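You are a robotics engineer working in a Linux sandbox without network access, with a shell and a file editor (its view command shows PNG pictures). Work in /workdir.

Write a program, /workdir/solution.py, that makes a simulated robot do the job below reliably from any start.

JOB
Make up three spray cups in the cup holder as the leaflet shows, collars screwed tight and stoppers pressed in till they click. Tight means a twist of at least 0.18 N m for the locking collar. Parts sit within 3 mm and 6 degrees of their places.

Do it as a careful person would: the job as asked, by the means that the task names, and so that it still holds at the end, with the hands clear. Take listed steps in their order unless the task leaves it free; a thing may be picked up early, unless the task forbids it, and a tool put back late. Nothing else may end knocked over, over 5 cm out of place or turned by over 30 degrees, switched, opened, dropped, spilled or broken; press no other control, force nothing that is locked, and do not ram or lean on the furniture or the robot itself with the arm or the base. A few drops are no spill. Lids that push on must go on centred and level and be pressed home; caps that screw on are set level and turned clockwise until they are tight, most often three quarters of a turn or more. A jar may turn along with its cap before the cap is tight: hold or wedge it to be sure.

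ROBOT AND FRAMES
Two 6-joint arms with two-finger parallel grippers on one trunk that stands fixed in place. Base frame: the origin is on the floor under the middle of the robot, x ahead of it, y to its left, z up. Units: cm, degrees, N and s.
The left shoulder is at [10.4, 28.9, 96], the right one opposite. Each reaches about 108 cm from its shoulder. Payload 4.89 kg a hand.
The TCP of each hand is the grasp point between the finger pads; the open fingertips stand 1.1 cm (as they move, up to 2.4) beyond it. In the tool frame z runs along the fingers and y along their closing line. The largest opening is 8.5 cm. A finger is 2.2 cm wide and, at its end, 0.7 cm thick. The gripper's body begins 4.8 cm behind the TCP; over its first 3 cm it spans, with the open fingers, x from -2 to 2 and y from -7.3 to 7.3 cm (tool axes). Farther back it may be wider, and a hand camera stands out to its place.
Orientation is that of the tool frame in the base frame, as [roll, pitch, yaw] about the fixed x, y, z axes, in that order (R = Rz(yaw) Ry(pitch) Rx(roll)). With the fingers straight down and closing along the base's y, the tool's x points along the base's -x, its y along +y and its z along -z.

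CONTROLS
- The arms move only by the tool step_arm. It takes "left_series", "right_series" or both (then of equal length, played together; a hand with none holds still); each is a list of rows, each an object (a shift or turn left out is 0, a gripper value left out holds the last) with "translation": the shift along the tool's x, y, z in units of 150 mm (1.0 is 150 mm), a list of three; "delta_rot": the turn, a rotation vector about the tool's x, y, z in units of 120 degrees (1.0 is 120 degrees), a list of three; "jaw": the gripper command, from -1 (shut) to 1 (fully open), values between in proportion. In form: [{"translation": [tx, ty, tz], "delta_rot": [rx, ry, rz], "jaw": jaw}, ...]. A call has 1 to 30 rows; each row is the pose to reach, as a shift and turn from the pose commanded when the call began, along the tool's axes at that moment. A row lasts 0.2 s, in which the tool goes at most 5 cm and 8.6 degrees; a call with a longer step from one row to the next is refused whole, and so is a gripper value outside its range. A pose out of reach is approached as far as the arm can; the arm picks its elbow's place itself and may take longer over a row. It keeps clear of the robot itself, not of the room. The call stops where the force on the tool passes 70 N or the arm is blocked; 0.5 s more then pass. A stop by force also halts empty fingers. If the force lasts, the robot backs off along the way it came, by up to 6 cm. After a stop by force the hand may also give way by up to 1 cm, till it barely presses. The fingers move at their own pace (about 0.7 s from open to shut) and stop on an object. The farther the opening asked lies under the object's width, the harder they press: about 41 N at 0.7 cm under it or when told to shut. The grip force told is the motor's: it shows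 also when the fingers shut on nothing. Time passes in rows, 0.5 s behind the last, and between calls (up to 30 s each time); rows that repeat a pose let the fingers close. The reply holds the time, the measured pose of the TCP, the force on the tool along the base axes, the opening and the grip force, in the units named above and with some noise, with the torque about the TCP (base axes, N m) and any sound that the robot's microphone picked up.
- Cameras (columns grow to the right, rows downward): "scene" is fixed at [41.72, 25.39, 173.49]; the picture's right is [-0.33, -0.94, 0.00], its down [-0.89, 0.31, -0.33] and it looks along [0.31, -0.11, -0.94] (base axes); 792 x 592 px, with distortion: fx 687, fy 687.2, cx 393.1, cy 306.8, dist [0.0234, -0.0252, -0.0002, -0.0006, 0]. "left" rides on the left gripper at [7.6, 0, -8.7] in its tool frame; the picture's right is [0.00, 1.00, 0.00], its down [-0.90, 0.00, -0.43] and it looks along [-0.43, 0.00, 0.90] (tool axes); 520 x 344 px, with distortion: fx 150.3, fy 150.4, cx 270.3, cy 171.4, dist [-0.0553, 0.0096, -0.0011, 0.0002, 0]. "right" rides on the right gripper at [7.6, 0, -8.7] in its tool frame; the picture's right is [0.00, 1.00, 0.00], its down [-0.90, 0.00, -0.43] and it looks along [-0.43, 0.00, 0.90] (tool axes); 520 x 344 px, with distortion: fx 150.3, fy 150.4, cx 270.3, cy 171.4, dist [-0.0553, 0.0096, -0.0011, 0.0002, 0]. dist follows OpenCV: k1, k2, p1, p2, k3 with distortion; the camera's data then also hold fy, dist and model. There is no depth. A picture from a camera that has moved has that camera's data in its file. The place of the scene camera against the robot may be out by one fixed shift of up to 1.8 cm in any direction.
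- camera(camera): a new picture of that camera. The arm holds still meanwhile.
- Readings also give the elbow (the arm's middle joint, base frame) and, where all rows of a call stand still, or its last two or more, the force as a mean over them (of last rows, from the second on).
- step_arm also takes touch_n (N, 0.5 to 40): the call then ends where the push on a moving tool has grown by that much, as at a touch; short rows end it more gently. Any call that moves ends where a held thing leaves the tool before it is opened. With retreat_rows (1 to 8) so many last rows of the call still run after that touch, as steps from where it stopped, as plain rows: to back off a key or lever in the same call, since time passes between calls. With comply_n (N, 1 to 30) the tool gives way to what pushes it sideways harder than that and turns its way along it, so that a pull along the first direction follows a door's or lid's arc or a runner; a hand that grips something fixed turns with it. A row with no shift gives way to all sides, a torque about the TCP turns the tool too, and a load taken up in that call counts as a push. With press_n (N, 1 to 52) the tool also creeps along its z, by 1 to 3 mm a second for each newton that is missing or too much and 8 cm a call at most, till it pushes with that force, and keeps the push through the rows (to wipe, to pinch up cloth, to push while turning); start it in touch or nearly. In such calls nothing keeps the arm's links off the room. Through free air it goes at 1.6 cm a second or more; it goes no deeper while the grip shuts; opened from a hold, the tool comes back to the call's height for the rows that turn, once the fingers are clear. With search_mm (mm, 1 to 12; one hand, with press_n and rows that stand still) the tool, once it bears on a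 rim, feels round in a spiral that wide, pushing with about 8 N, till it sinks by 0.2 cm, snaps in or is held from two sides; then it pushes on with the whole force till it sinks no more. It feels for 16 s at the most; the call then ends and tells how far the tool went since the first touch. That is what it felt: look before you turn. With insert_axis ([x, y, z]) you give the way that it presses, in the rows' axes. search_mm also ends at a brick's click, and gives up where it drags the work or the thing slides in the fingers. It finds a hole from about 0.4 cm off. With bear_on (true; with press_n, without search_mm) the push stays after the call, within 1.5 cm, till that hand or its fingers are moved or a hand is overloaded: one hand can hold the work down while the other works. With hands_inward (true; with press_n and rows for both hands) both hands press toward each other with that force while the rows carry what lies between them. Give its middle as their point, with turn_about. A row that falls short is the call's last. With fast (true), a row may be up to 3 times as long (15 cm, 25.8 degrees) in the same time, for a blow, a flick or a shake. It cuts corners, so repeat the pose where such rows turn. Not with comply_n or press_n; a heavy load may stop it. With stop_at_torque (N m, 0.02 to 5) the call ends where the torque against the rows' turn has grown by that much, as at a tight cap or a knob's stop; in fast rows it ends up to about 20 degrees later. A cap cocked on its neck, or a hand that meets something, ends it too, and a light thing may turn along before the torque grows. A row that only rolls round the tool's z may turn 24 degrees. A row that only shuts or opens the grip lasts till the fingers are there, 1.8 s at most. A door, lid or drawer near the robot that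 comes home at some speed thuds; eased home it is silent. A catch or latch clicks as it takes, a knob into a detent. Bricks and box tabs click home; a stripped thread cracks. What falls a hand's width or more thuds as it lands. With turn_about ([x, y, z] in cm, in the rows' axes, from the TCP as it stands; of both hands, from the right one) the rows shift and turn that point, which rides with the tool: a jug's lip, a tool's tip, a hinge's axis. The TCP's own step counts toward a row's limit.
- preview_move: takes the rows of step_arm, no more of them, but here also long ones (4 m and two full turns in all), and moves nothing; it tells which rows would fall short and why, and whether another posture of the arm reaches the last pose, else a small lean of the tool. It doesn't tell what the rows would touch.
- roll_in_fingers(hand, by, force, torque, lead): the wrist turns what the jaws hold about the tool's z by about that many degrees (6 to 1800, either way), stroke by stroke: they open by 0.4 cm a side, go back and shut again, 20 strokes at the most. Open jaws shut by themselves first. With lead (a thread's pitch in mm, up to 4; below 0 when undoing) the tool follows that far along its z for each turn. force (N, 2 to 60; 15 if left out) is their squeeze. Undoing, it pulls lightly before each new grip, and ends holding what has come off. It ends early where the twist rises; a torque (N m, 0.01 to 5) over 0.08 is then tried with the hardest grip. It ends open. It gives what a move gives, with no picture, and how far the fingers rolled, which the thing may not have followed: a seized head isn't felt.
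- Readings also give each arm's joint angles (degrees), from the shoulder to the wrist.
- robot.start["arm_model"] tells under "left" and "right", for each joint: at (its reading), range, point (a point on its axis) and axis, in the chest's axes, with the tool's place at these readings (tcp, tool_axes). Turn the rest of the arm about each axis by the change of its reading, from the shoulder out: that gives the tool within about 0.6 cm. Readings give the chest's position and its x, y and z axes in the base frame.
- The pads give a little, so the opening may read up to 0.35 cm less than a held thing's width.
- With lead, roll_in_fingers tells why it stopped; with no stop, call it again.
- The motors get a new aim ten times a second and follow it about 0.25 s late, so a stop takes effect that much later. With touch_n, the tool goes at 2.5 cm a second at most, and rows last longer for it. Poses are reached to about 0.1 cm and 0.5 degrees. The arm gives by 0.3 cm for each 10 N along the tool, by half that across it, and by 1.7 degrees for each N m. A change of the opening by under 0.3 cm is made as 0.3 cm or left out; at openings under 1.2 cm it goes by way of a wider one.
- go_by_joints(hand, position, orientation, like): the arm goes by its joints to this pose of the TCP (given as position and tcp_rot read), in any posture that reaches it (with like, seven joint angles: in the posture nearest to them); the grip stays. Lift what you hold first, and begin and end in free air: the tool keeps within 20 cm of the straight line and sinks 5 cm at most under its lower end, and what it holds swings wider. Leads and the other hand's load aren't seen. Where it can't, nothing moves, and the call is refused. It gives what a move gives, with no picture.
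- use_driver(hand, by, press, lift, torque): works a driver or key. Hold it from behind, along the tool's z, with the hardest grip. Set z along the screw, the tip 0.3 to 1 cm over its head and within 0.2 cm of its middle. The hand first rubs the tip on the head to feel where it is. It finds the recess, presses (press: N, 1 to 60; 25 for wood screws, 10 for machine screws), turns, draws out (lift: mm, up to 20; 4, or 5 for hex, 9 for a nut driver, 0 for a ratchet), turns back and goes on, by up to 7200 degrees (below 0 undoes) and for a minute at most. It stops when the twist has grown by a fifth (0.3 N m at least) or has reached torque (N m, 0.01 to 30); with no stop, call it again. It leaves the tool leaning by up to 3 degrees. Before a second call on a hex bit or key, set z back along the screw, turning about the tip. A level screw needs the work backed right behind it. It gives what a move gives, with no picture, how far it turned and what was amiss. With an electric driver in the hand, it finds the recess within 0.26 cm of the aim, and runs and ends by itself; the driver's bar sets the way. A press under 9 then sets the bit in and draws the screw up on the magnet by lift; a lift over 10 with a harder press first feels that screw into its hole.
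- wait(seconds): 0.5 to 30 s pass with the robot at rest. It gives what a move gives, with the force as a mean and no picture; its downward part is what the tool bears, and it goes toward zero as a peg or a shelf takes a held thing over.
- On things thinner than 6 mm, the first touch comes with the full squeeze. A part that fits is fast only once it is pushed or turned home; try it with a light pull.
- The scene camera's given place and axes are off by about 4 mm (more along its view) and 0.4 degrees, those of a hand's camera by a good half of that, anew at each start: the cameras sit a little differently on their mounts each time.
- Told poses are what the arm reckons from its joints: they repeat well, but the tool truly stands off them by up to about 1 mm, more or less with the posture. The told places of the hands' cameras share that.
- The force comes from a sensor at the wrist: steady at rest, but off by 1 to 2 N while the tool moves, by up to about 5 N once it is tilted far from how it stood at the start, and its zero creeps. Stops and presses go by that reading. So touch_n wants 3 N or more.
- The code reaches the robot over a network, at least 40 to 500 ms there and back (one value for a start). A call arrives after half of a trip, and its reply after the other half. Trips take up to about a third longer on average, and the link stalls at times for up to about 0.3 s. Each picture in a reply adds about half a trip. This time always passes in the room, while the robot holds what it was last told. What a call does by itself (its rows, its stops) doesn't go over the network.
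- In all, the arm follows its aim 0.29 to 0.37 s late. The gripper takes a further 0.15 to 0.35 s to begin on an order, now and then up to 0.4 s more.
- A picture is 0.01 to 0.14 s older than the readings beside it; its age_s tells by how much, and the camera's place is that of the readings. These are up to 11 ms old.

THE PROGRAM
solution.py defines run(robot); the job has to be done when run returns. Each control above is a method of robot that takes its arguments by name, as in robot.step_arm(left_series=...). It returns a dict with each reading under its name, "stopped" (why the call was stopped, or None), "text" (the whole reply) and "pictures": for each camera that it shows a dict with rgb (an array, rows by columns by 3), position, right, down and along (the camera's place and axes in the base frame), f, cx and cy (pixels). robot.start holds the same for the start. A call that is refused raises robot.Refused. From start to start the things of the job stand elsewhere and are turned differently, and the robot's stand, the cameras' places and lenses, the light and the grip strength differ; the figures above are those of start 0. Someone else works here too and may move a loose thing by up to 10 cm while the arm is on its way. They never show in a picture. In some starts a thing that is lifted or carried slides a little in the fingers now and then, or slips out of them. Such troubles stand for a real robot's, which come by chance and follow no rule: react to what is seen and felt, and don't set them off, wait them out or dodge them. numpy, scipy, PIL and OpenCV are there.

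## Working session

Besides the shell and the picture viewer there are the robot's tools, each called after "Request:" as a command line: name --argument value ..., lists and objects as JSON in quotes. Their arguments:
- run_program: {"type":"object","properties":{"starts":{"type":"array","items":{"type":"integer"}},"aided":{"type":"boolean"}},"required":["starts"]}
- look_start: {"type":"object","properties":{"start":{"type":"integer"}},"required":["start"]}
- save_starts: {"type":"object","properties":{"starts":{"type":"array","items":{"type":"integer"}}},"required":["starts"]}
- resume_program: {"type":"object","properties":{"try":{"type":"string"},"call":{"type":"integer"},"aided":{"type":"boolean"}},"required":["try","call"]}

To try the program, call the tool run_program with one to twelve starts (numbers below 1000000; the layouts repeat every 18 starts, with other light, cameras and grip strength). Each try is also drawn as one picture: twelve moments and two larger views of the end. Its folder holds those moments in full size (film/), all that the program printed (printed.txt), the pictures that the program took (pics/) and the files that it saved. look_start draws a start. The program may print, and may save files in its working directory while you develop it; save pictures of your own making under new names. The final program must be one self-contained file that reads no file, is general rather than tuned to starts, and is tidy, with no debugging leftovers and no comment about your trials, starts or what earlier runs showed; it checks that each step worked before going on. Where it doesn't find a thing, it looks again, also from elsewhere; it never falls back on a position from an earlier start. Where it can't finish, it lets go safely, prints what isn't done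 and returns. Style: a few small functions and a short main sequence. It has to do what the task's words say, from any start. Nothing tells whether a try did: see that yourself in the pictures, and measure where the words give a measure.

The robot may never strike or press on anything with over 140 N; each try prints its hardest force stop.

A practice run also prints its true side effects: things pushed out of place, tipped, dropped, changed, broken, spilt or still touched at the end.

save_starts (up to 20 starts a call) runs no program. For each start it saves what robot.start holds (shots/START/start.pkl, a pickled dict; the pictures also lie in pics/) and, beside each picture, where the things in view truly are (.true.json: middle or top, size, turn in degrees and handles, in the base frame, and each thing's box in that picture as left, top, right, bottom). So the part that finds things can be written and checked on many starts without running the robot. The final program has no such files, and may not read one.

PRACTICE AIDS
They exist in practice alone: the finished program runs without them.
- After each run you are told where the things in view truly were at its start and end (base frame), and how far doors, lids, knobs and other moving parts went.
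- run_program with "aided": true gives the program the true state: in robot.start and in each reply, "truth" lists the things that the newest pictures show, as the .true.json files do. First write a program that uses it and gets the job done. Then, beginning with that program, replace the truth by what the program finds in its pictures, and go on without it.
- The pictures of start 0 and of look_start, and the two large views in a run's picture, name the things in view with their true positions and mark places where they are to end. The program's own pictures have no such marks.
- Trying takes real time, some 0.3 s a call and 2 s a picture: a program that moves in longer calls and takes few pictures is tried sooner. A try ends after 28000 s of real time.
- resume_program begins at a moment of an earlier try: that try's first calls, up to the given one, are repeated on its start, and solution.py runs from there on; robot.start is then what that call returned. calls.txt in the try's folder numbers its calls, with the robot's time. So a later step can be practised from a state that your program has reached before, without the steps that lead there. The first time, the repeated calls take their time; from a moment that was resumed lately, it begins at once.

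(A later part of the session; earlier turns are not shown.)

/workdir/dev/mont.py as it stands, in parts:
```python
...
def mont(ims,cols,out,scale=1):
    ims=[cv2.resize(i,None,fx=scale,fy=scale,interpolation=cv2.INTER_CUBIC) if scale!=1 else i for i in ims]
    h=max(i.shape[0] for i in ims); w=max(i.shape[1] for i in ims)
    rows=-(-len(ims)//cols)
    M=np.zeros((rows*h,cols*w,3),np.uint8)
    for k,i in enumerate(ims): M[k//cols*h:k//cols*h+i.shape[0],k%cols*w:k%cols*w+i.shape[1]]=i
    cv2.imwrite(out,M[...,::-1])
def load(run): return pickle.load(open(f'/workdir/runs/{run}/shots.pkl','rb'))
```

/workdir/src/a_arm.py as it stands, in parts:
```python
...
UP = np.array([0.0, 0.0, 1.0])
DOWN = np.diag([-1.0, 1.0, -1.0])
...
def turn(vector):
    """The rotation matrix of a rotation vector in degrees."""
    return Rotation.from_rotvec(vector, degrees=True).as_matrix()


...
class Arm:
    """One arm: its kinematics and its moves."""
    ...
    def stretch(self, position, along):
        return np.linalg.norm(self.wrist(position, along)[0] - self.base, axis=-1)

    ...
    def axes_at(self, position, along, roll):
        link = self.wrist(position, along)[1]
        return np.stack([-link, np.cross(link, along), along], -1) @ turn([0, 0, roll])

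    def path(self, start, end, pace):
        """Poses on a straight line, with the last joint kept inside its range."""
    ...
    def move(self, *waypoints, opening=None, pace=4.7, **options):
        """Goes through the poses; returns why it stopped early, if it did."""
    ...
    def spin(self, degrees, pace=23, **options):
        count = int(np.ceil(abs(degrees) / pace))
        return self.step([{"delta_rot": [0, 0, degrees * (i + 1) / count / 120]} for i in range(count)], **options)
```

Request:
resume_program --try "014_start0" --call 107 --aided true

```text
start 0: the program ran to its end; ended at 203 s after 12 calls; force stops 0; side effects: none; picture: runs/015_start0/film.png
truly, at the start (base frame, cm): outer cup middle [74.8, 45.2, 78.8], turned -90.0 degrees; cup liner middle [83.2, 45.1, 78.6], turned -90.0 degrees; strainer lid middle [72.7, -10.7, 77.0], turned -90.0 degrees; outer cup middle [71.1, 37.5, 78.8], turned 26.0 degrees; cup liner middle [83.2, 37.0, 78.6], turned -90.0 degrees; strainer lid middle [72.7, -19.5, 77.0], turned -90.0 degrees; outer cup middle [73.5, 25.3, 78.8], turned 21.0 degrees; cup liner middle [85.8, 26.6, 78.6], turned 65.0 degrees; strainer lid middle [69.5, -28.7, 77.0], turned -21.0 degrees; locking collar middle [81.3, -10.7, 76.0], turned -90.0 degrees; spout stopper middle [88.0, -8.7, 76.1], turned 167.0 degrees; locking collar middle [81.3, -19.5, 76.0], turned -90.0 degrees; spout stopper middle [88.3, -19.5, 76.4], turned -90.0 degrees; locking collar middle [79.4, -27.9, 76.0], turned 180.0 degrees; spout stopper middle [88.3, -28.3, 76.4], turned -90.0 degrees; cup board middle [79.0, 37.1, 74.6], turned -90.0 degrees
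truly, at the end (base frame, cm): outer cup middle [74.8, 45.2, 78.8], turned -90.0 degrees; cup liner middle [83.2, 45.1, 78.6], turned -90.0 degrees; strainer lid middle [72.7, -10.7, 77.0], turned -90.0 degrees; outer cup middle [83.0, 0.2, 78.6], turned -55.0 degrees; cup liner middle [83.0, 0.3, 78.9], turned -171.0 degrees; strainer lid middle [83.0, 0.2, 83.4], turned -179.0 degrees; outer cup middle [73.5, 25.3, 78.8], turned 21.0 degrees; cup liner middle [85.8, 26.6, 78.6], turned 65.0 degrees; strainer lid middle [69.5, -28.7, 77.0], turned -21.0 degrees; locking collar middle [81.3, -10.7, 76.0], turned -90.0 degrees; spout stopper middle [88.0, -8.5, 76.1], turned 117.0 degrees; locking collar middle [83.0, 0.2, 82.2], turned -90.0 degrees; spout stopper middle [83.0, 0.2, 85.6], turned -90.0 degrees; locking collar middle [79.4, -27.9, 76.0], turned -180.0 degrees; spout stopper middle [88.3, -28.3, 76.4], turned -90.0 degrees; cup board middle [79.0, 37.1, 74.6], turned -90.0 degrees
20 [82.92  0.19 89.21] [-2.  -0.9 17.8] [83.0, 0.2, 85.6] 0 ['heard: snap']
26 [82.93  0.21 89.2 ] [-3.8 -2.6 26.4] [83.0, 0.2, 85.6] 0 []
32 [82.94  0.21 89.19] [-5.5 -3.2 32.7] [83.0, 0.2, 85.6] 1 []
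40 [82.95  0.22 89.18] [-6.5 -3.5 39.6] [83.0, 0.2, 85.6] 1 []
48 [82.94  0.2  89.17] [-6.6 -2.9 47.6] [83.0, 0.2, 85.6] 0 []
['stopped', 'text', 'clock', 'left_position', 'left_tcp_rot', 'left_contact_force', 'left_moment', 'left_opening', 'left_finger_force', 'left_joint angles', 'left_elbow', 'right_position', 'right_tcp_rot', 'right_contact_force', 'right_moment', 'right_opening', 'right_finger_force', 'right_joint angles', 'right_elbow', "right joints allow a turn about the tool's z of", 'chest position', 'chest axes', 'stops so far', 'truth', 'pictures', 'arm_model', 'stopped in row 4 (right hand)', 'left_mean force', 'right_mean force', 'heard']
```

```bash
cd /workdir; cat > dev/e8.py <<'EOF'
def run(robot):
    rd=dict(robot.start); import time
    print('wall',time.strftime('%X'))
    L,R=Arm(robot,'left',rd),Arm(robot,'right',rd)
    def both(pl,pr):
        P=[a.path(a.pose,(np.array(p[0],float),p[1]),4.7) if p else [a.pose] for a,p in((L,pl),(R,pr))]
        while max(map(len,P))>0:
            n=min(20,max(map(len,P))); S=[]
            for a,ps in zip((L,R),P):
                o,s=a.pose; ps=ps or [a.pose]; ps=(ps+[ps[-1]]*n)[:n]
                S.append([{"translation":((p-o)@s/15).tolist(),"delta_rot":(Rotation.from_matrix(s.T@x).as_rotvec(degrees=True)/120).tolist()} for p,x in ps])
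            rd.update(robot.step_arm(left_series=S[0],right_series=S[1])); P=[p[n:] for p in P]
    def snap(tag,*arms):
        PROXY.tag=tag
        for a in arms: robot.camera(camera=a.name)
    snap('start',L,R)
    both(([76,16,106],DOWN),([74,-24,106],DOWN)); snap('first',L,R)
    T=PROXY.truth+robot.start['truth']
    HS={(82.9,9):0,(72.9,9):0,(67.9,4):0,(72.9,-1):0,(62.9,-1):0,(77.9,4):0,(72.9,4):0,(77.9,-1):0,(82.9,4):0,(67.9,-1):0}
    pic=robot.camera(camera='left')['pictures']['left']; PROXY.shots.pop()
    g=cv2.cvtColor(pic['rgb'],cv2.COLOR_RGB2GRAY).astype(np.float32)
    K=np.array([[pic['f'],0,pic['cx']],[0,pic['fy'],pic['cy']],[0,0,1.]]); Rc=np.array([pic['right'],pic['down'],pic['along']])
    def val(P):
        uv=cv2.projectPoints((P-pic['position'])@Rc.T,np.zeros(3),np.zeros(3),K,np.array(pic['dist']))[0].reshape(-1,2)
        return ndimage.map_coordinates(g,uv.T[::-1],order=1)
    def score(h):
        P=np.array([[h[0]+dx,h[1]+dy,75.] for dx in np.arange(-4,4.1,1) for dy in np.arange(-12,12.1,1)])
        Q=np.array([[h[0]+dx,h[1]+dy,74.] for dx in (-6,6) for dy in np.arange(-10,10.1,1)])
        return np.median(val(Q))/np.percentile(val(P),60)
    hx,hy=max(HS,key=score); print('holder',hx,hy); PROXY.last['holder']=(hx,hy)
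    H=np.array([hx,hy,0.])
    for a in (L,R):
        if a is R: both(([hx-8,hy+38,97],DOWN),None)
        p=H+[-5,3*a.side,89]
        a.move((p+12*UP,DOWN))
        for i,roll in enumerate((-135,-45,45,135)):
            if i==0: a.move((p,a.axes_at(p,-UP,roll)))
            else: a.spin(90)
            snap('calib',a)
        a.move((p+8*UP,DOWN))
    for dx,dy in((-6,19),(-6,38),(5,38),(5,19)):
        both((H+[dx,dy,96],DOWN),(H+[min(dx,86-hx),-dy,96],DOWN)); snap('survey',L,R)
    ts=[t for t in PROXY.truth if t['name'] not in('cup board','lid board','cup holder')]
    ls=sorted([t for t in ts if 'cup' in t['name']],key=lambda t:t['centre'][1]); rs=sorted([t for t in ts if 'cup' not in t['name']],key=lambda t:t['centre'][1])
    def above(a,t):
        z=90 if a is L else 86
        for tilt in (0,15,30):
            ax=turn([0,-tilt,0])@DOWN; p=np.array(t['centre'])-(z-t['centre'][2])*ax[:,2]/-ax[2,2]
            if a.stretch(p,ax[:,2])<80 and p[0]<hx+9: break
        return p,ax
    for i in range(9):
        pl=above(L,ls[i]) if i<len(ls) else None; pr=above(R,rs[i]) if i<len(rs) else None
        both(pl,pr)
        if pl: snap('close '+str(ls[i]['centre']),L)
        if pr: snap('close '+str(rs[i]['centre']),R)
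    print('wall',time.strftime('%X'))
EOF
cat src/a_arm.py dev/e8.py dev/wrap.py > solution.py
```

```text
(no output)
```

Request:
run_program --starts '[18,19,20]' --aided true

```text
start 18: the program ran to its end; ended at 61 s after 63 calls; force stops 0; side effects: none; picture: runs/016_start18/film.png
truly, at the start (base frame, cm): outer cup middle [74.8, 45.2, 78.8], turned -90.0 degrees; cup liner middle [83.2, 45.1, 78.6], turned -90.0 degrees; strainer lid middle [72.7, -10.7, 77.0], turned -90.0 degrees; outer cup middle [71.1, 37.5, 78.8], turned 26.0 degrees; cup liner middle [83.2, 37.0, 78.6], turned -90.0 degrees; strainer lid middle [72.7, -19.5, 77.0], turned -90.0 degrees; outer cup middle [73.5, 25.3, 78.8], turned 21.0 degrees; cup liner middle [85.8, 26.6, 78.6], turned 65.0 degrees; strainer lid middle [69.5, -28.7, 77.0], turned -21.0 degrees; locking collar middle [81.3, -10.7, 76.0], turned -90.0 degrees; spout stopper middle [88.0, -8.7, 76.1], turned 167.0 degrees; locking collar middle [81.3, -19.5, 76.0], turned -90.0 degrees; spout stopper middle [88.3, -19.5, 76.4], turned -90.0 degrees; locking collar middle [79.4, -27.9, 76.0], turned 180.0 degrees; spout stopper middle [88.3, -28.3, 76.4], turned -90.0 degrees; cup board middle [79.0, 37.1, 74.6], turned -90.0 degrees
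truly, at the end (base frame, cm): outer cup middle [74.8, 45.2, 78.8], turned -90.0 degrees; cup liner middle [83.2, 45.1, 78.6], turned -90.0 degrees; strainer lid middle [72.7, -10.7, 77.0], turned -90.0 degrees; outer cup middle [71.1, 37.5, 78.8], turned 26.0 degrees; cup liner middle [83.2, 37.0, 78.6], turned -90.0 degrees; strainer lid middle [72.7, -19.5, 77.0], turned -90.0 degrees; outer cup middle [73.5, 25.3, 78.8], turned 21.0 degrees; cup liner middle [85.8, 26.6, 78.6], turned 65.0 degrees; strainer lid middle [69.5, -28.7, 77.0], turned -21.0 degrees; locking collar middle [81.3, -10.7, 76.0], turned -90.0 degrees; spout stopper middle [88.0, -8.7, 76.1], turned 167.0 degrees; locking collar middle [81.3, -19.5, 76.0], turned -90.0 degrees; spout stopper middle [88.3, -19.5, 76.4], turned -90.0 degrees; locking collar middle [79.4, -27.9, 76.0], turned 180.0 degrees; spout stopper middle [88.3, -28.3, 76.4], turned -90.0 degrees; lid board middle [79.9, -19.5, 75.0], turned -90.0 degrees
wall 09:18:06
holder 82.9 9
wall 09:18:51

start 19: the program ran to its end; ended at 80 s after 63 calls; force stops 0; side effects: none; picture: runs/016_start19/film.png
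truly, at the start (base frame, cm): outer cup middle [54.6, 44.3, 76.3], turned 85.0 degrees; cup liner middle [71.9, 48.7, 78.6], turned 83.0 degrees; strainer lid middle [62.7, -10.7, 77.0], turned -90.0 degrees; outer cup middle [64.7, 37.0, 78.8], turned -90.0 degrees; cup liner middle [60.8, 21.7, 77.4], turned 24.0 degrees; strainer lid middle [62.7, -19.5, 77.0], turned -90.0 degrees; outer cup middle [75.1, 37.5, 78.8], turned 139.0 degrees; cup liner middle [81.2, 34.0, 76.1], turned 114.0 degrees; strainer lid middle [60.7, -30.2, 77.0], turned -126.0 degrees; locking collar middle [71.3, -10.7, 76.0], turned -90.0 degrees; spout stopper middle [77.7, -15.3, 76.1], turned -60.0 degrees; locking collar middle [71.3, -19.5, 76.0], turned -90.0 degrees; spout stopper middle [78.3, -19.5, 76.4], turned -90.0 degrees; locking collar middle [69.4, -32.6, 75.8], turned -112.0 degrees; spout stopper middle [85.8, -30.5, 74.9], turned 151.0 degrees; cup board middle [68.9, 37.0, 74.6], turned -90.0 degrees
truly, at the end (base frame, cm): outer cup middle [54.6, 44.3, 76.3], turned 85.0 degrees; cup liner middle [71.9, 48.7, 78.6], turned 83.0 degrees; strainer lid middle [62.7, -10.7, 77.0], turned -90.0 degrees; outer cup middle [64.7, 37.0, 78.8], turned -90.0 degrees; cup liner middle [60.8, 21.7, 77.4], turned 24.0 degrees; strainer lid middle [62.7, -19.5, 77.0], turned -90.0 degrees; outer cup middle [75.1, 37.5, 78.8], turned 139.0 degrees; cup liner middle [81.2, 34.0, 76.1], turned 114.0 degrees; strainer lid middle [60.7, -30.2, 77.0], turned -126.0 degrees; locking collar middle [71.3, -10.7, 76.0], turned -90.0 degrees; spout stopper middle [77.7, -15.3, 76.1], turned -60.0 degrees; locking collar middle [71.3, -19.5, 76.0], turned -90.0 degrees; spout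 stopper middle [78.3, -19.5, 76.4], turned -90.0 degrees; locking collar middle [69.4, -32.6, 75.8], turned -112.0 degrees; spout stopper middle [85.8, -30.5, 74.9], turned 151.0 degrees; lid board middle [69.9, -19.5, 75.0], turned -90.0 degrees
wall 09:18:06
holder 72.9 9
wall 09:19:00

start 20: the program ran to its end; ended at 105 s after 63 calls; force stops 0; side effects: none; picture: runs/016_start20/film.png
truly, at the start (base frame, cm): outer cup middle [52.9, 41.7, 76.3], turned 92.0 degrees; cup liner middle [71.9, 42.1, 78.6], turned 91.0 degrees; strainer lid middle [57.7, -15.7, 77.0], turned -90.0 degrees; outer cup middle [61.8, 30.5, 78.8], turned -88.0 degrees; cup liner middle [72.4, 31.3, 78.6], turned -173.0 degrees; strainer lid middle [58.4, -26.3, 77.0], turned -146.0 degrees; outer cup middle [59.5, 21.7, 78.8], turned 126.0 degrees; cup liner middle [71.2, 24.5, 78.6], turned 95.0 degrees; strainer lid middle [56.3, -36.4, 77.0], turned -122.0 degrees; locking collar middle [66.3, -15.7, 76.0], turned -90.0 degrees; spout stopper middle [73.3, -15.7, 76.4], turned -90.0 degrees; locking collar middle [66.3, -24.5, 76.0], turned -90.0 degrees; spout stopper middle [73.3, -24.5, 76.4], turned -90.0 degrees; locking collar middle [66.3, -33.3, 76.0], turned -90.0 degrees; spout stopper middle [74.2, -39.4, 74.9], turned -175.0 degrees; cup board middle [66.0, 30.7, 74.6], turned -88.0 degrees
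truly, at the end (base frame, cm): outer cup middle [52.9, 41.7, 76.3], turned 92.0 degrees; cup liner middle [71.9, 42.1, 78.6], turned 91.0 degrees; strainer lid middle [57.7, -15.7, 77.0], turned -90.0 degrees; outer cup middle [61.8, 30.5, 78.8], turned -88.0 degrees; cup liner middle [72.4, 31.3, 78.6], turned -173.0 degrees; strainer lid middle [58.4, -26.3, 77.0], turned -146.0 degrees; outer cup middle [59.5, 21.7, 78.8], turned 126.0 degrees; cup liner middle [71.2, 24.5, 78.6], turned 95.0 degrees; strainer lid middle [56.3, -36.4, 77.0], turned -122.0 degrees; locking collar middle [66.3, -15.7, 76.0], turned -90.0 degrees; spout stopper middle [73.3, -15.7, 76.4], turned -90.0 degrees; locking collar middle [66.3, -24.5, 76.0], turned -90.0 degrees; spout stopper middle [73.3, -24.5, 76.4], turned -90.0 degrees; locking collar middle [66.3, -33.3, 76.0], turned -90.0 degrees; spout stopper middle [74.2, -39.4, 74.9], turned -175.0 degrees; lid board middle [64.9, -24.5, 75.0], turned -90.0 degrees
wall 09:18:06
holder 67.9 4
wall 09:19:09
```

Request:
run_program --starts '[21,22,23,24,25,26,27,28,29,30,31,32]' --aided true

```text
start 21: the program ran to its end; ended at 66 s after 63 calls; force stops 0; side effects: none; picture: runs/017_start21/film.png
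truly, at the start (base frame, cm): outer cup middle [54.1, 43.9, 76.3], turned 71.0 degrees; cup liner middle [71.9, 42.7, 78.6], turned -156.0 degrees; strainer lid middle [58.1, -13.4, 77.0], turned 138.0 degrees; outer cup middle [62.1, 32.4, 78.8], turned -96.0 degrees; cup liner middle [70.4, 31.5, 78.6], turned -96.0 degrees; strainer lid middle [57.7, -24.5, 77.0], turned -90.0 degrees; outer cup middle [60.8, 21.9, 78.8], turned -1.0 degrees; cup liner middle [71.7, 24.9, 78.6], turned 79.0 degrees; strainer lid middle [53.7, -38.6, 76.4], turned -88.0 degrees; locking collar middle [68.0, -16.9, 76.0], turned 88.0 degrees; spout stopper middle [73.3, -15.7, 76.4], turned -90.0 degrees; locking collar middle [65.1, -24.4, 76.0], turned -172.0 degrees; spout stopper middle [73.3, -24.5, 76.4], turned -90.0 degrees; locking collar middle [65.9, -36.1, 76.0], turned -112.0 degrees; spout stopper middle [78.2, -32.0, 74.9], turned -12.0 degrees; cup board middle [66.3, 32.0, 74.6], turned -96.0 degrees
truly, at the end (base frame, cm): outer cup middle [54.1, 43.9, 76.3], turned 71.0 degrees; cup liner middle [71.9, 42.7, 78.6], turned -156.0 degrees; strainer lid middle [58.1, -13.4, 77.0], turned 138.0 degrees; outer cup middle [62.1, 32.4, 78.8], turned -96.0 degrees; cup liner middle [70.4, 31.5, 78.6], turned -96.0 degrees; strainer lid middle [57.7, -24.5, 77.0], turned -90.0 degrees; outer cup middle [60.8, 21.9, 78.8], turned -1.0 degrees; cup liner middle [71.7, 24.9, 78.6], turned 79.0 degrees; strainer lid middle [53.7, -38.6, 76.4], turned -88.0 degrees; locking collar middle [68.0, -16.9, 76.0], turned 88.0 degrees; spout stopper middle [73.3, -15.7, 76.4], turned -90.0 degrees; locking collar middle [65.1, -24.4, 76.0], turned -172.0 degrees; spout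 stopper middle [73.3, -24.5, 76.4], turned -90.0 degrees; locking collar middle [65.9, -36.1, 76.0], turned -112.0 degrees; spout stopper middle [78.2, -32.0, 74.9], turned -12.0 degrees; lid board middle [64.9, -24.5, 75.0], turned -90.0 degrees
wall 09:19:47
holder 67.9 4
wall 09:20:47

start 22: the program ran to its end; ended at 74 s after 63 calls; force stops 0; side effects: none; picture: runs/017_start22/film.png
truly, at the start (base frame, cm): outer cup middle [69.5, 37.7, 78.8], turned -150.0 degrees; cup liner middle [82.5, 35.9, 76.1], turned -80.0 degrees; strainer lid middle [62.9, -18.8, 77.0], turned 167.0 degrees; outer cup middle [64.7, 27.0, 78.8], turned -90.0 degrees; cup liner middle [76.6, 27.5, 78.6], turned -69.0 degrees; strainer lid middle [62.7, -29.5, 77.0], turned -90.0 degrees; outer cup middle [63.4, 9.5, 76.3], turned -11.0 degrees; cup liner middle [75.4, 17.4, 78.6], turned -146.0 degrees; strainer lid middle [60.4, -43.3, 76.5], turned -76.0 degrees; locking collar middle [71.3, -20.7, 76.0], turned -90.0 degrees; spout stopper middle [78.3, -20.7, 76.4], turned -90.0 degrees; locking collar middle [72.4, -30.3, 76.0], turned 104.0 degrees; spout stopper middle [78.1, -27.0, 76.1], turned 168.0 degrees; locking collar middle [74.5, -41.7, 76.0], turned -118.0 degrees; spout stopper middle [80.8, -38.6, 76.1], turned -102.0 degrees; cup board middle [68.9, 27.0, 74.6], turned -90.0 degrees
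truly, at the end (base frame, cm): outer cup middle [69.5, 37.7, 78.8], turned -150.0 degrees; cup liner middle [82.5, 35.9, 76.1], turned -80.0 degrees; strainer lid middle [62.9, -18.8, 77.0], turned 167.0 degrees; outer cup middle [64.7, 27.0, 78.8], turned -90.0 degrees; cup liner middle [76.6, 27.5, 78.6], turned -69.0 degrees; strainer lid middle [62.7, -29.5, 77.0], turned -90.0 degrees; outer cup middle [63.4, 9.5, 76.3], turned -11.0 degrees; cup liner middle [75.4, 17.4, 78.6], turned -146.0 degrees; strainer lid middle [60.4, -43.3, 76.5], turned -76.0 degrees; locking collar middle [71.3, -20.7, 76.0], turned -90.0 degrees; spout stopper middle [78.3, -20.7, 76.4], turned -90.0 degrees; locking collar middle [72.4, -30.3, 76.0], turned 104.0 degrees; spout stopper middle [78.1, -27.0, 76.1], turned 168.0 degrees; locking collar middle [74.5, -41.7, 76.0], turned -118.0 degrees; spout stopper middle [80.8, -38.6, 76.1], turned -102.0 degrees; lid board middle [69.9, -29.5, 75.0], turned -90.0 degrees
wall 09:21:03
holder 72.9 -1
wall 09:22:02

start 23: the program ran to its end; ended at 63 s after 63 calls; force stops 0; side effects: none; picture: runs/017_start23/film.png
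truly, at the start (base frame, cm): outer cup middle [54.7, 35.1, 78.8], turned -90.0 degrees; cup liner middle [65.4, 34.8, 78.6], turned -36.0 degrees; strainer lid middle [52.7, -20.7, 77.0], turned -90.0 degrees; outer cup middle [54.7, 27.0, 78.8], turned -90.0 degrees; cup liner middle [73.7, 25.9, 76.1], turned -101.0 degrees; strainer lid middle [54.0, -29.9, 77.0], turned -74.0 degrees; outer cup middle [54.6, 16.6, 78.8], turned -179.0 degrees; cup liner middle [61.5, 16.2, 78.6], turned 170.0 degrees; strainer lid middle [51.5, -41.8, 77.0], turned -87.0 degrees; locking collar middle [62.2, -18.5, 76.0], turned 171.0 degrees; spout stopper middle [66.8, -25.0, 76.1], turned -46.0 degrees; locking collar middle [61.3, -29.5, 76.0], turned -90.0 degrees; spout stopper middle [68.3, -29.5, 76.4], turned -90.0 degrees; locking collar middle [60.8, -41.3, 76.0], turned 35.0 degrees; spout stopper middle [73.5, -41.2, 74.9], turned 111.0 degrees; cup board middle [58.9, 27.0, 74.6], turned -90.0 degrees
truly, at the end (base frame, cm): outer cup middle [54.7, 35.1, 78.8], turned -90.0 degrees; cup liner middle [65.4, 34.8, 78.6], turned -36.0 degrees; strainer lid middle [52.7, -20.7, 77.0], turned -90.0 degrees; outer cup middle [54.7, 27.0, 78.8], turned -90.0 degrees; cup liner middle [73.7, 25.9, 76.1], turned -101.0 degrees; strainer lid middle [54.0, -29.9, 77.0], turned -74.0 degrees; outer cup middle [54.6, 16.6, 78.8], turned -179.0 degrees; cup liner middle [61.5, 16.2, 78.6], turned 170.0 degrees; strainer lid middle [51.5, -41.8, 77.0], turned -87.0 degrees; locking collar middle [62.2, -18.5, 76.0], turned 171.0 degrees; spout stopper middle [66.8, -25.0, 76.1], turned -46.0 degrees; locking collar middle [61.3, -29.5, 76.0], turned -90.0 degrees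; spout stopper middle [68.3, -29.5, 76.4], turned -90.0 degrees; locking collar middle [60.8, -41.3, 76.0], turned 35.0 degrees; spout stopper middle [73.5, -41.2, 74.9], turned 111.0 degrees; lid board middle [59.9, -29.5, 75.0], turned -90.0 degrees
wall 09:19:43
holder 62.9 -1
wall 09:20:44

start 24: the program ran to its end; ended at 59 s after 63 calls; force stops 0; side effects: none; picture: runs/017_start24/film.png
truly, at the start (base frame, cm): outer cup middle [70.6, 48.5, 76.3], turned 0.0 degrees; cup liner middle [78.1, 40.1, 78.6], turned -90.0 degrees; strainer lid middle [67.8, -17.1, 77.0], turned -87.0 degrees; outer cup middle [73.6, 31.1, 78.8], turned 2.0 degrees; cup liner middle [81.5, 31.9, 78.6], turned -96.0 degrees; strainer lid middle [68.2, -25.9, 77.0], turned -87.0 degrees; outer cup middle [66.1, 29.4, 78.8], turned 91.0 degrees; cup liner middle [85.9, 24.4, 76.1], turned -90.0 degrees; strainer lid middle [63.5, -35.8, 76.5], turned 14.0 degrees; locking collar middle [76.4, -16.7, 76.0], turned -87.0 degrees; spout stopper middle [81.9, -13.8, 76.1], turned 127.0 degrees; locking collar middle [76.8, -25.5, 76.0], turned -87.0 degrees; spout stopper middle [82.3, -21.3, 76.1], turned -79.0 degrees; locking collar middle [77.2, -34.3, 76.0], turned -87.0 degrees; spout stopper middle [88.1, -38.2, 74.9], turned -67.0 degrees; cup board middle [73.9, 32.0, 74.6], turned -90.0 degrees
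truly, at the end (base frame, cm): outer cup middle [70.6, 48.5, 76.3], turned 0.0 degrees; cup liner middle [78.1, 40.1, 78.6], turned -90.0 degrees; strainer lid middle [67.8, -17.1, 77.0], turned -87.0 degrees; outer cup middle [73.6, 31.1, 78.8], turned 2.0 degrees; cup liner middle [81.5, 31.9, 78.6], turned -96.0 degrees; strainer lid middle [68.2, -25.9, 77.0], turned -87.0 degrees; outer cup middle [66.1, 29.4, 78.8], turned 91.0 degrees; cup liner middle [85.9, 24.4, 76.1], turned -90.0 degrees; strainer lid middle [63.5, -35.8, 76.5], turned 14.0 degrees; locking collar middle [76.4, -16.7, 76.0], turned -87.0 degrees; spout stopper middle [81.9, -13.8, 76.1], turned 127.0 degrees; locking collar middle [76.8, -25.5, 76.0], turned -87.0 degrees; spout stopper middle [82.3, -21.3, 76.1], turned -79.0 degrees; locking collar middle [77.2, -34.3, 76.0], turned -87.0 degrees; spout stopper middle [88.1, -38.2, 74.9], turned -67.0 degrees; lid board middle [75.4, -25.6, 75.0], turned -87.0 degrees
wall 09:19:46
holder 77.9 4
wall 09:20:44

start 25: the program ran to its end; ended at 73 s after 63 calls; force stops 0; side effects: none; picture: runs/017_start25/film.png
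truly, at the start (base frame, cm): outer cup middle [69.6, 35.7, 78.8], turned 75.0 degrees; cup liner middle [78.7, 43.4, 76.1], turned -17.0 degrees; strainer lid middle [62.7, -20.7, 77.0], turned -90.0 degrees; outer cup middle [64.8, 27.3, 78.8], turned -131.0 degrees; cup liner middle [75.4, 26.4, 78.6], turned -99.0 degrees; strainer lid middle [63.6, -28.3, 77.0], turned 166.0 degrees; outer cup middle [63.3, 13.6, 77.6], turned 137.0 degrees; cup liner middle [74.1, 18.4, 78.6], turned -99.0 degrees; strainer lid middle [62.7, -38.3, 77.0], turned -90.0 degrees; locking collar middle [71.3, -20.7, 76.0], turned -90.0 degrees; spout stopper middle [76.5, -23.9, 76.1], turned 128.0 degrees; locking collar middle [71.3, -29.5, 76.0], turned -90.0 degrees; spout stopper middle [78.3, -31.7, 76.1], turned 19.0 degrees; locking collar middle [71.3, -38.3, 76.0], turned -90.0 degrees; spout stopper middle [82.4, -37.2, 74.9], turned -14.0 degrees; cup board middle [71.2, 27.1, 74.6], turned -99.0 degrees
truly, at the end (base frame, cm): outer cup middle [69.6, 35.7, 78.8], turned 75.0 degrees; cup liner middle [78.7, 43.4, 76.1], turned -17.0 degrees; strainer lid middle [62.7, -20.7, 77.0], turned -90.0 degrees; outer cup middle [64.8, 27.3, 78.8], turned -131.0 degrees; cup liner middle [75.4, 26.4, 78.6], turned -99.0 degrees; strainer lid middle [63.6, -28.3, 77.0], turned 166.0 degrees; outer cup middle [63.3, 13.6, 77.6], turned 137.0 degrees; cup liner middle [74.1, 18.4, 78.6], turned -99.0 degrees; strainer lid middle [62.7, -38.3, 77.0], turned -90.0 degrees; locking collar middle [71.3, -20.7, 76.0], turned -90.0 degrees; spout stopper middle [76.5, -23.9, 76.1], turned 128.0 degrees; locking collar middle [71.3, -29.5, 76.0], turned -90.0 degrees; spout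 stopper middle [78.3, -31.7, 76.1], turned 19.0 degrees; locking collar middle [71.3, -38.3, 76.0], turned -90.0 degrees; spout stopper middle [82.4, -37.2, 74.9], turned -14.0 degrees; lid board middle [69.9, -29.5, 75.0], turned -90.0 degrees
wall 09:20:26
holder 72.9 -1
wall 09:21:37

start 26: the program ran to its end; ended at 64 s after 63 calls; force stops 0; side effects: none; picture: runs/017_start26/film.png
truly, at the start (base frame, cm): outer cup middle [64.7, 40.1, 78.8], turned -90.0 degrees; cup liner middle [81.1, 41.3, 76.1], turned -97.0 degrees; strainer lid middle [62.7, -15.7, 77.0], turned -90.0 degrees; outer cup middle [64.7, 32.0, 78.8], turned -90.0 degrees; cup liner middle [82.2, 31.4, 76.1], turned 116.0 degrees; strainer lid middle [62.9, -25.5, 77.0], turned 96.0 degrees; outer cup middle [63.7, 16.6, 77.6], turned 162.0 degrees; cup liner middle [73.1, 23.9, 78.6], turned -90.0 degrees; strainer lid middle [60.2, -38.4, 76.4], turned -77.0 degrees; locking collar middle [71.3, -15.7, 76.0], turned -90.0 degrees; spout stopper middle [77.6, -20.1, 76.1], turned -51.0 degrees; locking collar middle [71.3, -24.5, 76.0], turned -90.0 degrees; spout stopper middle [78.3, -24.5, 76.4], turned -90.0 degrees; locking collar middle [72.2, -36.5, 76.0], turned -176.0 degrees; spout stopper middle [78.3, -33.3, 76.4], turned -90.0 degrees; lid board middle [69.9, -24.5, 75.0], turned -90.0 degrees
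truly, at the end (base frame, cm): outer cup middle [64.7, 40.1, 78.8], turned -90.0 degrees; cup liner middle [81.1, 41.3, 76.1], turned -97.0 degrees; strainer lid middle [62.7, -15.7, 77.0], turned -90.0 degrees; outer cup middle [64.7, 32.0, 78.8], turned -90.0 degrees; cup liner middle [82.2, 31.4, 76.1], turned 116.0 degrees; strainer lid middle [62.9, -25.5, 77.0], turned 96.0 degrees; outer cup middle [63.7, 16.6, 77.6], turned 162.0 degrees; cup liner middle [73.1, 23.9, 78.6], turned -90.0 degrees; strainer lid middle [60.2, -38.4, 76.4], turned -77.0 degrees; locking collar middle [71.3, -15.7, 76.0], turned -90.0 degrees; spout stopper middle [77.6, -20.1, 76.1], turned -51.0 degrees; locking collar middle [71.3, -24.5, 76.0], turned -90.0 degrees; locking collar middle [72.2, -36.5, 76.0], turned -176.0 degrees; spout stopper middle [78.3, -33.3, 76.4], turned -90.0 degrees; lid board middle [69.9, -24.5, 75.0], turned -90.0 degrees; cup board middle [68.9, 32.0, 74.6], turned -90.0 degrees
wall 09:20:27
holder 72.9 4
wall 09:21:29

start 27: the program ran to its end; ended at 86 s after 63 calls; force stops 0; side effects: none; picture: runs/017_start27/film.png
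truly, at the start (base frame, cm): outer cup middle [59.7, 40.1, 78.8], turned -90.0 degrees; cup liner middle [71.2, 39.5, 78.6], turned 62.0 degrees; strainer lid middle [57.7, -15.7, 77.0], turned -90.0 degrees; outer cup middle [59.7, 32.0, 78.8], turned -90.0 degrees; cup liner middle [72.1, 31.2, 78.6], turned -88.0 degrees; strainer lid middle [57.6, -23.7, 77.0], turned 39.0 degrees; outer cup middle [55.7, 22.6, 78.8], turned -39.0 degrees; cup liner middle [68.1, 23.9, 78.6], turned -90.0 degrees; strainer lid middle [54.6, -35.3, 77.0], turned -146.0 degrees; locking collar middle [67.2, -15.6, 76.0], turned -3.0 degrees; spout stopper middle [73.3, -15.7, 76.4], turned -90.0 degrees; locking collar middle [66.3, -24.5, 76.0], turned -90.0 degrees; spout stopper middle [73.3, -24.5, 76.4], turned -90.0 degrees; locking collar middle [66.3, -33.3, 76.0], turned -90.0 degrees; spout stopper middle [73.3, -33.3, 76.4], turned -90.0 degrees; cup board middle [63.9, 32.0, 74.6], turned -90.0 degrees
truly, at the end (base frame, cm): outer cup middle [59.7, 40.1, 78.8], turned -90.0 degrees; cup liner middle [71.2, 39.5, 78.6], turned 62.0 degrees; strainer lid middle [57.7, -15.7, 77.0], turned -90.0 degrees; outer cup middle [59.7, 32.0, 78.8], turned -90.0 degrees; cup liner middle [72.1, 31.2, 78.6], turned -88.0 degrees; strainer lid middle [57.6, -23.7, 77.0], turned 39.0 degrees; outer cup middle [55.7, 22.6, 78.8], turned -39.0 degrees; cup liner middle [68.1, 23.9, 78.6], turned -90.0 degrees; strainer lid middle [54.6, -35.3, 77.0], turned -146.0 degrees; locking collar middle [67.2, -15.6, 76.0], turned -3.0 degrees; spout stopper middle [73.3, -15.7, 76.4], turned -90.0 degrees; locking collar middle [66.3, -24.5, 76.0], turned -90.0 degrees; spout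 stopper middle [73.3, -24.5, 76.4], turned -90.0 degrees; locking collar middle [66.3, -33.3, 76.0], turned -90.0 degrees; spout stopper middle [73.3, -33.3, 76.4], turned -90.0 degrees; lid board middle [64.9, -24.5, 75.0], turned -90.0 degrees
wall 09:19:45
holder 67.9 4
wall 09:20:55

start 28: the program ran to its end; ended at 60 s after 63 calls; force stops 0; side effects: none; picture: runs/017_start28/film.png
truly, at the start (base frame, cm): outer cup middle [70.6, 38.6, 78.8], turned -52.0 degrees; cup liner middle [80.4, 37.8, 78.6], turned -13.0 degrees; strainer lid middle [67.7, -20.7, 77.0], turned -90.0 degrees; outer cup middle [71.2, 22.2, 78.8], turned 114.0 degrees; cup liner middle [67.4, 13.1, 77.4], turned -9.0 degrees; strainer lid middle [67.7, -29.5, 77.0], turned -90.0 degrees; outer cup middle [81.4, 18.6, 78.8], turned 179.0 degrees; cup liner middle [79.8, 26.2, 78.6], turned 57.0 degrees; strainer lid middle [66.1, -41.6, 77.0], turned 156.0 degrees; locking collar middle [76.3, -20.7, 76.0], turned -90.0 degrees; spout stopper middle [83.3, -20.7, 76.4], turned -90.0 degrees; locking collar middle [76.3, -29.5, 76.0], turned -90.0 degrees; spout stopper middle [82.1, -27.8, 76.1], turned 63.0 degrees; locking collar middle [77.9, -39.6, 76.0], turned 37.0 degrees; spout stopper middle [83.6, -43.1, 75.2], turned -179.0 degrees; lid board middle [74.9, -29.5, 75.0], turned -90.0 degrees
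truly, at the end (base frame, cm): outer cup middle [70.6, 38.6, 78.8], turned -52.0 degrees; cup liner middle [80.4, 37.8, 78.6], turned -13.0 degrees; strainer lid middle [67.7, -20.7, 77.0], turned -90.0 degrees; outer cup middle [71.2, 22.2, 78.8], turned 114.0 degrees; cup liner middle [67.4, 13.1, 77.4], turned -9.0 degrees; strainer lid middle [67.7, -29.5, 77.0], turned -90.0 degrees; outer cup middle [81.4, 18.6, 78.8], turned 179.0 degrees; cup liner middle [79.8, 26.2, 78.6], turned 57.0 degrees; strainer lid middle [69.0, -36.0, 77.0], turned 161.0 degrees; locking collar middle [76.3, -20.7, 76.0], turned -90.0 degrees; spout stopper middle [83.3, -20.7, 76.4], turned -90.0 degrees; locking collar middle [76.3, -29.5, 76.0], turned -90.0 degrees; spout stopper middle [82.1, -27.8, 76.1], turned 63.0 degrees; locking collar middle [77.9, -39.6, 76.0], turned 37.0 degrees; spout stopper middle [83.6, -43.1, 75.2], turned -179.0 degrees; lid board middle [74.9, -29.5, 75.0], turned -90.0 degrees
wall 09:20:57
holder 77.9 -1
wall 09:21:51

start 29: the program ran to its end; ended at 59 s after 63 calls; force stops 0; side effects: none; picture: runs/017_start29/film.png
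truly, at the start (base frame, cm): outer cup middle [60.8, 38.9, 78.8], turned -154.0 degrees; cup liner middle [68.7, 36.7, 78.6], turned 162.0 degrees; strainer lid middle [62.7, -20.7, 77.0], turned -90.0 degrees; outer cup middle [65.4, 22.9, 78.8], turned -64.0 degrees; cup liner middle [76.9, 26.1, 78.6], turned 73.0 degrees; strainer lid middle [62.7, -29.5, 77.0], turned -90.0 degrees; outer cup middle [64.0, 12.7, 77.6], turned 89.0 degrees; cup liner middle [82.1, 20.3, 76.1], turned 98.0 degrees; strainer lid middle [62.7, -38.3, 77.0], turned -90.0 degrees; locking collar middle [72.2, -19.4, 76.0], turned -4.0 degrees; spout stopper middle [78.3, -20.7, 76.4], turned -90.0 degrees; locking collar middle [71.3, -29.5, 76.0], turned -90.0 degrees; spout stopper middle [77.0, -31.5, 76.1], turned -163.0 degrees; locking collar middle [70.8, -39.4, 76.0], turned 1.0 degrees; spout stopper middle [76.6, -39.7, 76.1], turned -175.0 degrees; cup board middle [68.9, 27.0, 74.6], turned -90.0 degrees
truly, at the end (base frame, cm): outer cup middle [60.8, 38.9, 78.8], turned -154.0 degrees; cup liner middle [68.7, 36.7, 78.6], turned 162.0 degrees; strainer lid middle [62.7, -20.7, 77.0], turned -90.0 degrees; outer cup middle [65.4, 22.9, 78.8], turned -64.0 degrees; cup liner middle [76.9, 26.1, 78.6], turned 73.0 degrees; strainer lid middle [62.7, -29.5, 77.0], turned -90.0 degrees; outer cup middle [64.0, 12.7, 77.6], turned 89.0 degrees; cup liner middle [82.1, 20.3, 76.1], turned 98.0 degrees; strainer lid middle [62.7, -38.3, 77.0], turned -90.0 degrees; locking collar middle [72.2, -19.4, 76.0], turned -4.0 degrees; spout stopper middle [78.3, -20.7, 76.4], turned -90.0 degrees; locking collar middle [71.3, -29.5, 76.0], turned -90.0 degrees; spout stopper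 middle [77.0, -31.5, 76.1], turned -163.0 degrees; locking collar middle [70.8, -39.4, 76.0], turned 1.0 degrees; spout stopper middle [76.6, -39.7, 76.1], turned -175.0 degrees; lid board middle [69.9, -29.5, 75.0], turned -90.0 degrees
wall 09:20:20
holder 72.9 -1
wall 09:21:22

start 30: the program ran to its end; ended at 63 s after 63 calls; force stops 0; side effects: none; picture: runs/017_start30/film.png
truly, at the start (base frame, cm): outer cup middle [70.0, 49.0, 76.3], turned 10.0 degrees; cup liner middle [82.0, 43.5, 78.6], turned 5.0 degrees; strainer lid middle [72.8, -18.8, 77.0], turned 15.0 degrees; outer cup middle [71.7, 32.8, 78.8], turned -99.0 degrees; cup liner middle [93.4, 31.4, 76.1], turned -86.0 degrees; strainer lid middle [72.1, -26.9, 77.0], turned -173.0 degrees; outer cup middle [70.8, 23.9, 78.8], turned -61.0 degrees; cup liner middle [86.6, 23.3, 78.6], turned -179.0 degrees; strainer lid middle [70.5, -38.3, 76.5], turned 40.0 degrees; locking collar middle [81.3, -15.7, 76.0], turned -90.0 degrees; spout stopper middle [88.3, -15.7, 76.4], turned -90.0 degrees; locking collar middle [81.3, -24.5, 76.0], turned -90.0 degrees; spout stopper middle [88.3, -24.5, 76.4], turned -90.0 degrees; locking collar middle [80.2, -36.8, 76.0], turned 75.0 degrees; spout stopper middle [93.5, -15.0, 74.9], turned 80.0 degrees; lid board middle [79.9, -24.5, 75.0], turned -90.0 degrees
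truly, at the end (base frame, cm): outer cup middle [70.0, 49.0, 76.3], turned 10.0 degrees; cup liner middle [82.0, 43.5, 78.6], turned 5.0 degrees; strainer lid middle [72.8, -18.8, 77.0], turned 15.0 degrees; outer cup middle [71.7, 32.8, 78.8], turned -99.0 degrees; cup liner middle [93.4, 31.4, 76.1], turned -86.0 degrees; strainer lid middle [72.1, -26.9, 77.0], turned -173.0 degrees; outer cup middle [70.8, 23.9, 78.8], turned -61.0 degrees; cup liner middle [86.6, 23.3, 78.6], turned -179.0 degrees; strainer lid middle [70.5, -38.3, 76.5], turned 40.0 degrees; locking collar middle [81.3, -15.7, 76.0], turned -90.0 degrees; spout stopper middle [88.3, -15.7, 76.4], turned -90.0 degrees; locking collar middle [81.3, -24.5, 76.0], turned -90.0 degrees; spout stopper middle [88.3, -24.5, 76.4], turned -90.0 degrees; locking collar middle [80.2, -36.8, 76.0], turned 75.0 degrees; spout stopper middle [93.5, -15.0, 74.9], turned 80.0 degrees; lid board middle [79.9, -24.5, 75.0], turned -90.0 degrees
wall 09:20:26
holder 82.9 4
wall 09:21:28

start 31: the program ran to its end; ended at 76 s after 63 calls; force stops 0; side effects: none; picture: runs/017_start31/film.png
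truly, at the start (base frame, cm): outer cup middle [59.6, 43.9, 76.3], turned 4.0 degrees; cup liner middle [72.1, 34.1, 78.6], turned 153.0 degrees; strainer lid middle [57.7, -20.7, 77.0], turned -90.0 degrees; outer cup middle [58.7, 26.9, 78.8], turned 163.0 degrees; cup liner middle [70.5, 26.8, 78.6], turned 173.0 degrees; strainer lid middle [59.5, -28.9, 77.0], turned -90.0 degrees; outer cup middle [56.5, 19.5, 78.8], turned -79.0 degrees; cup liner middle [75.6, 18.3, 77.3], turned 98.0 degrees; strainer lid middle [58.1, -40.4, 77.0], turned -160.0 degrees; locking collar middle [67.5, -19.6, 76.0], turned 16.0 degrees; spout stopper middle [73.3, -20.7, 76.4], turned -90.0 degrees; locking collar middle [66.3, -29.5, 76.0], turned -90.0 degrees; spout stopper middle [73.3, -29.5, 76.4], turned -90.0 degrees; locking collar middle [66.6, -41.2, 76.0], turned -62.0 degrees; spout stopper middle [77.7, -32.6, 74.9], turned -21.0 degrees; cup board middle [63.9, 27.0, 74.6], turned -90.0 degrees
truly, at the end (base frame, cm): outer cup middle [59.6, 43.9, 76.3], turned 4.0 degrees; cup liner middle [72.1, 34.1, 78.6], turned 153.0 degrees; strainer lid middle [57.7, -20.7, 77.0], turned -90.0 degrees; outer cup middle [58.7, 26.9, 78.8], turned 163.0 degrees; cup liner middle [70.5, 26.8, 78.6], turned 173.0 degrees; strainer lid middle [59.5, -28.9, 77.0], turned -90.0 degrees; outer cup middle [56.5, 19.5, 78.8], turned -79.0 degrees; cup liner middle [75.6, 18.3, 77.3], turned 98.0 degrees; strainer lid middle [58.1, -40.4, 77.0], turned -160.0 degrees; locking collar middle [67.5, -19.6, 76.0], turned 16.0 degrees; spout stopper middle [73.3, -20.7, 76.4], turned -90.0 degrees; locking collar middle [66.3, -29.5, 76.0], turned -90.0 degrees; spout stopper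 middle [73.3, -29.5, 76.4], turned -90.0 degrees; locking collar middle [66.6, -41.2, 76.0], turned -62.0 degrees; lid board middle [64.9, -29.5, 75.0], turned -90.0 degrees; cup holder middle [67.9, -1.0, 75.7], turned -90.0 degrees
wall 09:21:01
holder 67.9 -1
wall 09:22:01

start 32: the program ran to its end; ended at 59 s after 63 calls; force stops 0; side effects: none; picture: runs/017_start32/film.png
truly, at the start (base frame, cm): outer cup middle [67.4, 37.1, 78.8], turned 104.0 degrees; cup liner middle [78.4, 37.7, 78.6], turned -60.0 degrees; strainer lid middle [68.3, -20.0, 77.0], turned -93.0 degrees; outer cup middle [66.9, 28.2, 78.8], turned 100.0 degrees; cup liner middle [78.1, 27.0, 78.6], turned -90.0 degrees; strainer lid middle [67.9, -28.8, 77.0], turned -93.0 degrees; outer cup middle [69.0, 10.5, 76.3], turned 180.0 degrees; cup liner middle [78.1, 18.9, 78.6], turned -90.0 degrees; strainer lid middle [67.1, -40.7, 77.0], turned 38.0 degrees; locking collar middle [75.4, -21.1, 76.0], turned -89.0 degrees; spout stopper middle [79.8, -22.2, 76.1], turned 142.0 degrees; locking collar middle [76.5, -29.2, 76.0], turned -93.0 degrees; spout stopper middle [82.2, -24.9, 76.1], turned 110.0 degrees; locking collar middle [76.0, -38.0, 76.0], turned -93.0 degrees; spout stopper middle [83.0, -38.3, 76.4], turned -93.0 degrees; lid board middle [75.1, -29.1, 75.0], turned -93.0 degrees
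truly, at the end (base frame, cm): outer cup middle [67.4, 37.1, 78.8], turned 104.0 degrees; cup liner middle [78.4, 37.7, 78.6], turned -60.0 degrees; strainer lid middle [68.3, -20.0, 77.0], turned -93.0 degrees; outer cup middle [66.9, 28.2, 78.8], turned 100.0 degrees; cup liner middle [78.1, 27.0, 78.6], turned -90.0 degrees; strainer lid middle [67.9, -28.8, 77.0], turned -93.0 degrees; outer cup middle [69.0, 10.5, 76.3], turned 180.0 degrees; cup liner middle [78.1, 18.9, 78.6], turned -90.0 degrees; strainer lid middle [67.1, -40.7, 77.0], turned 38.0 degrees; locking collar middle [75.4, -21.1, 76.0], turned -89.0 degrees; spout stopper middle [79.8, -22.2, 76.1], turned 142.0 degrees; locking collar middle [76.5, -29.2, 76.0], turned -93.0 degrees; spout stopper middle [82.2, -24.9, 76.1], turned 110.0 degrees; locking collar middle [76.0, -38.0, 76.0], turned -93.0 degrees; spout stopper middle [83.0, -38.3, 76.4], turned -93.0 degrees; lid board middle [75.1, -29.1, 75.0], turned -93.0 degrees
wall 09:21:03
holder 77.9 -1
wall 09:21:54
```

```bash
cd /workdir; cat > dev/data.py <<'EOF'
import pickle,glob,cv2,numpy as np
def shots(run):
    d=glob.glob(f'/workdir/runs/{run}' if '_' in str(run) else f'/workdir/runs/01[678]_start{run}')[0]
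    S=pickle.load(open(d+'/shots.pkl','rb'))
    for s in S:
        if s['pic']['rgb'].ndim<3: s['pic']['rgb']=cv2.imdecode(s['pic']['rgb'],1)
    return S
def start(run):
    d=glob.glob(f'/workdir/runs/{run}' if '_' in str(run) else f'/workdir/runs/01[678]_start{run}')[0]
    return pickle.load(open(d+'/start.pkl','rb'))
EOF
cat > /tmp/v.py <<'EOF'
import sys; sys.path.insert(0,'/workdir/dev')
from data import *; from mont import mont
S=shots(18); print([(i,s['cam'][0],s['tag'][:6]) for i,s in enumerate(S)])
ims=[]
for n in range(18,33):
    S=shots(n); s=[s for s in S if s['tag']=='survey' and s['cam']=='left'][0]
    im=s['pic']['rgb'][::-1,::-1].copy(); cv2.putText(im,str(n),(5,20),0,.7,(255,0,0),2); ims.append(im)
mont(ims[:12],3,'/workdir/pics/a.png')
EOF
python3 /tmp/v.py
```

```text
[(0, 'l', 'start'), (1, 'r', 'start'), (2, 'l', 'first'), (3, 'r', 'first'), (4, 'l', 'calib'), (5, 'l', 'calib'), (6, 'l', 'calib'), (7, 'l', 'calib'), (8, 'r', 'calib'), (9, 'r', 'calib'), (10, 'r', 'calib'), (11, 'r', 'calib'), (12, 'l', 'survey'), (13, 'r', 'survey'), (14, 'l', 'survey'), (15, 'r', 'survey'), (16, 'l', 'survey'), (17, 'r', 'survey'), (18, 'l', 'survey'), (19, 'r', 'survey'), (20, 'l', 'close '), (21, 'r', 'close '), (22, 'l', 'close '), (23, 'r', 'close '), (24, 'l', 'close '), (25, 'r', 'close '), (26, 'l', 'close '), (27, 'r', 'close '), (28, 'l', 'close '), (29, 'r', 'close '), (30, 'l', 'close '), (31, 'r', 'close '), (32, 'r', 'close '), (33, 'r', 'close '), (34, 'r', 'close ')]
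```

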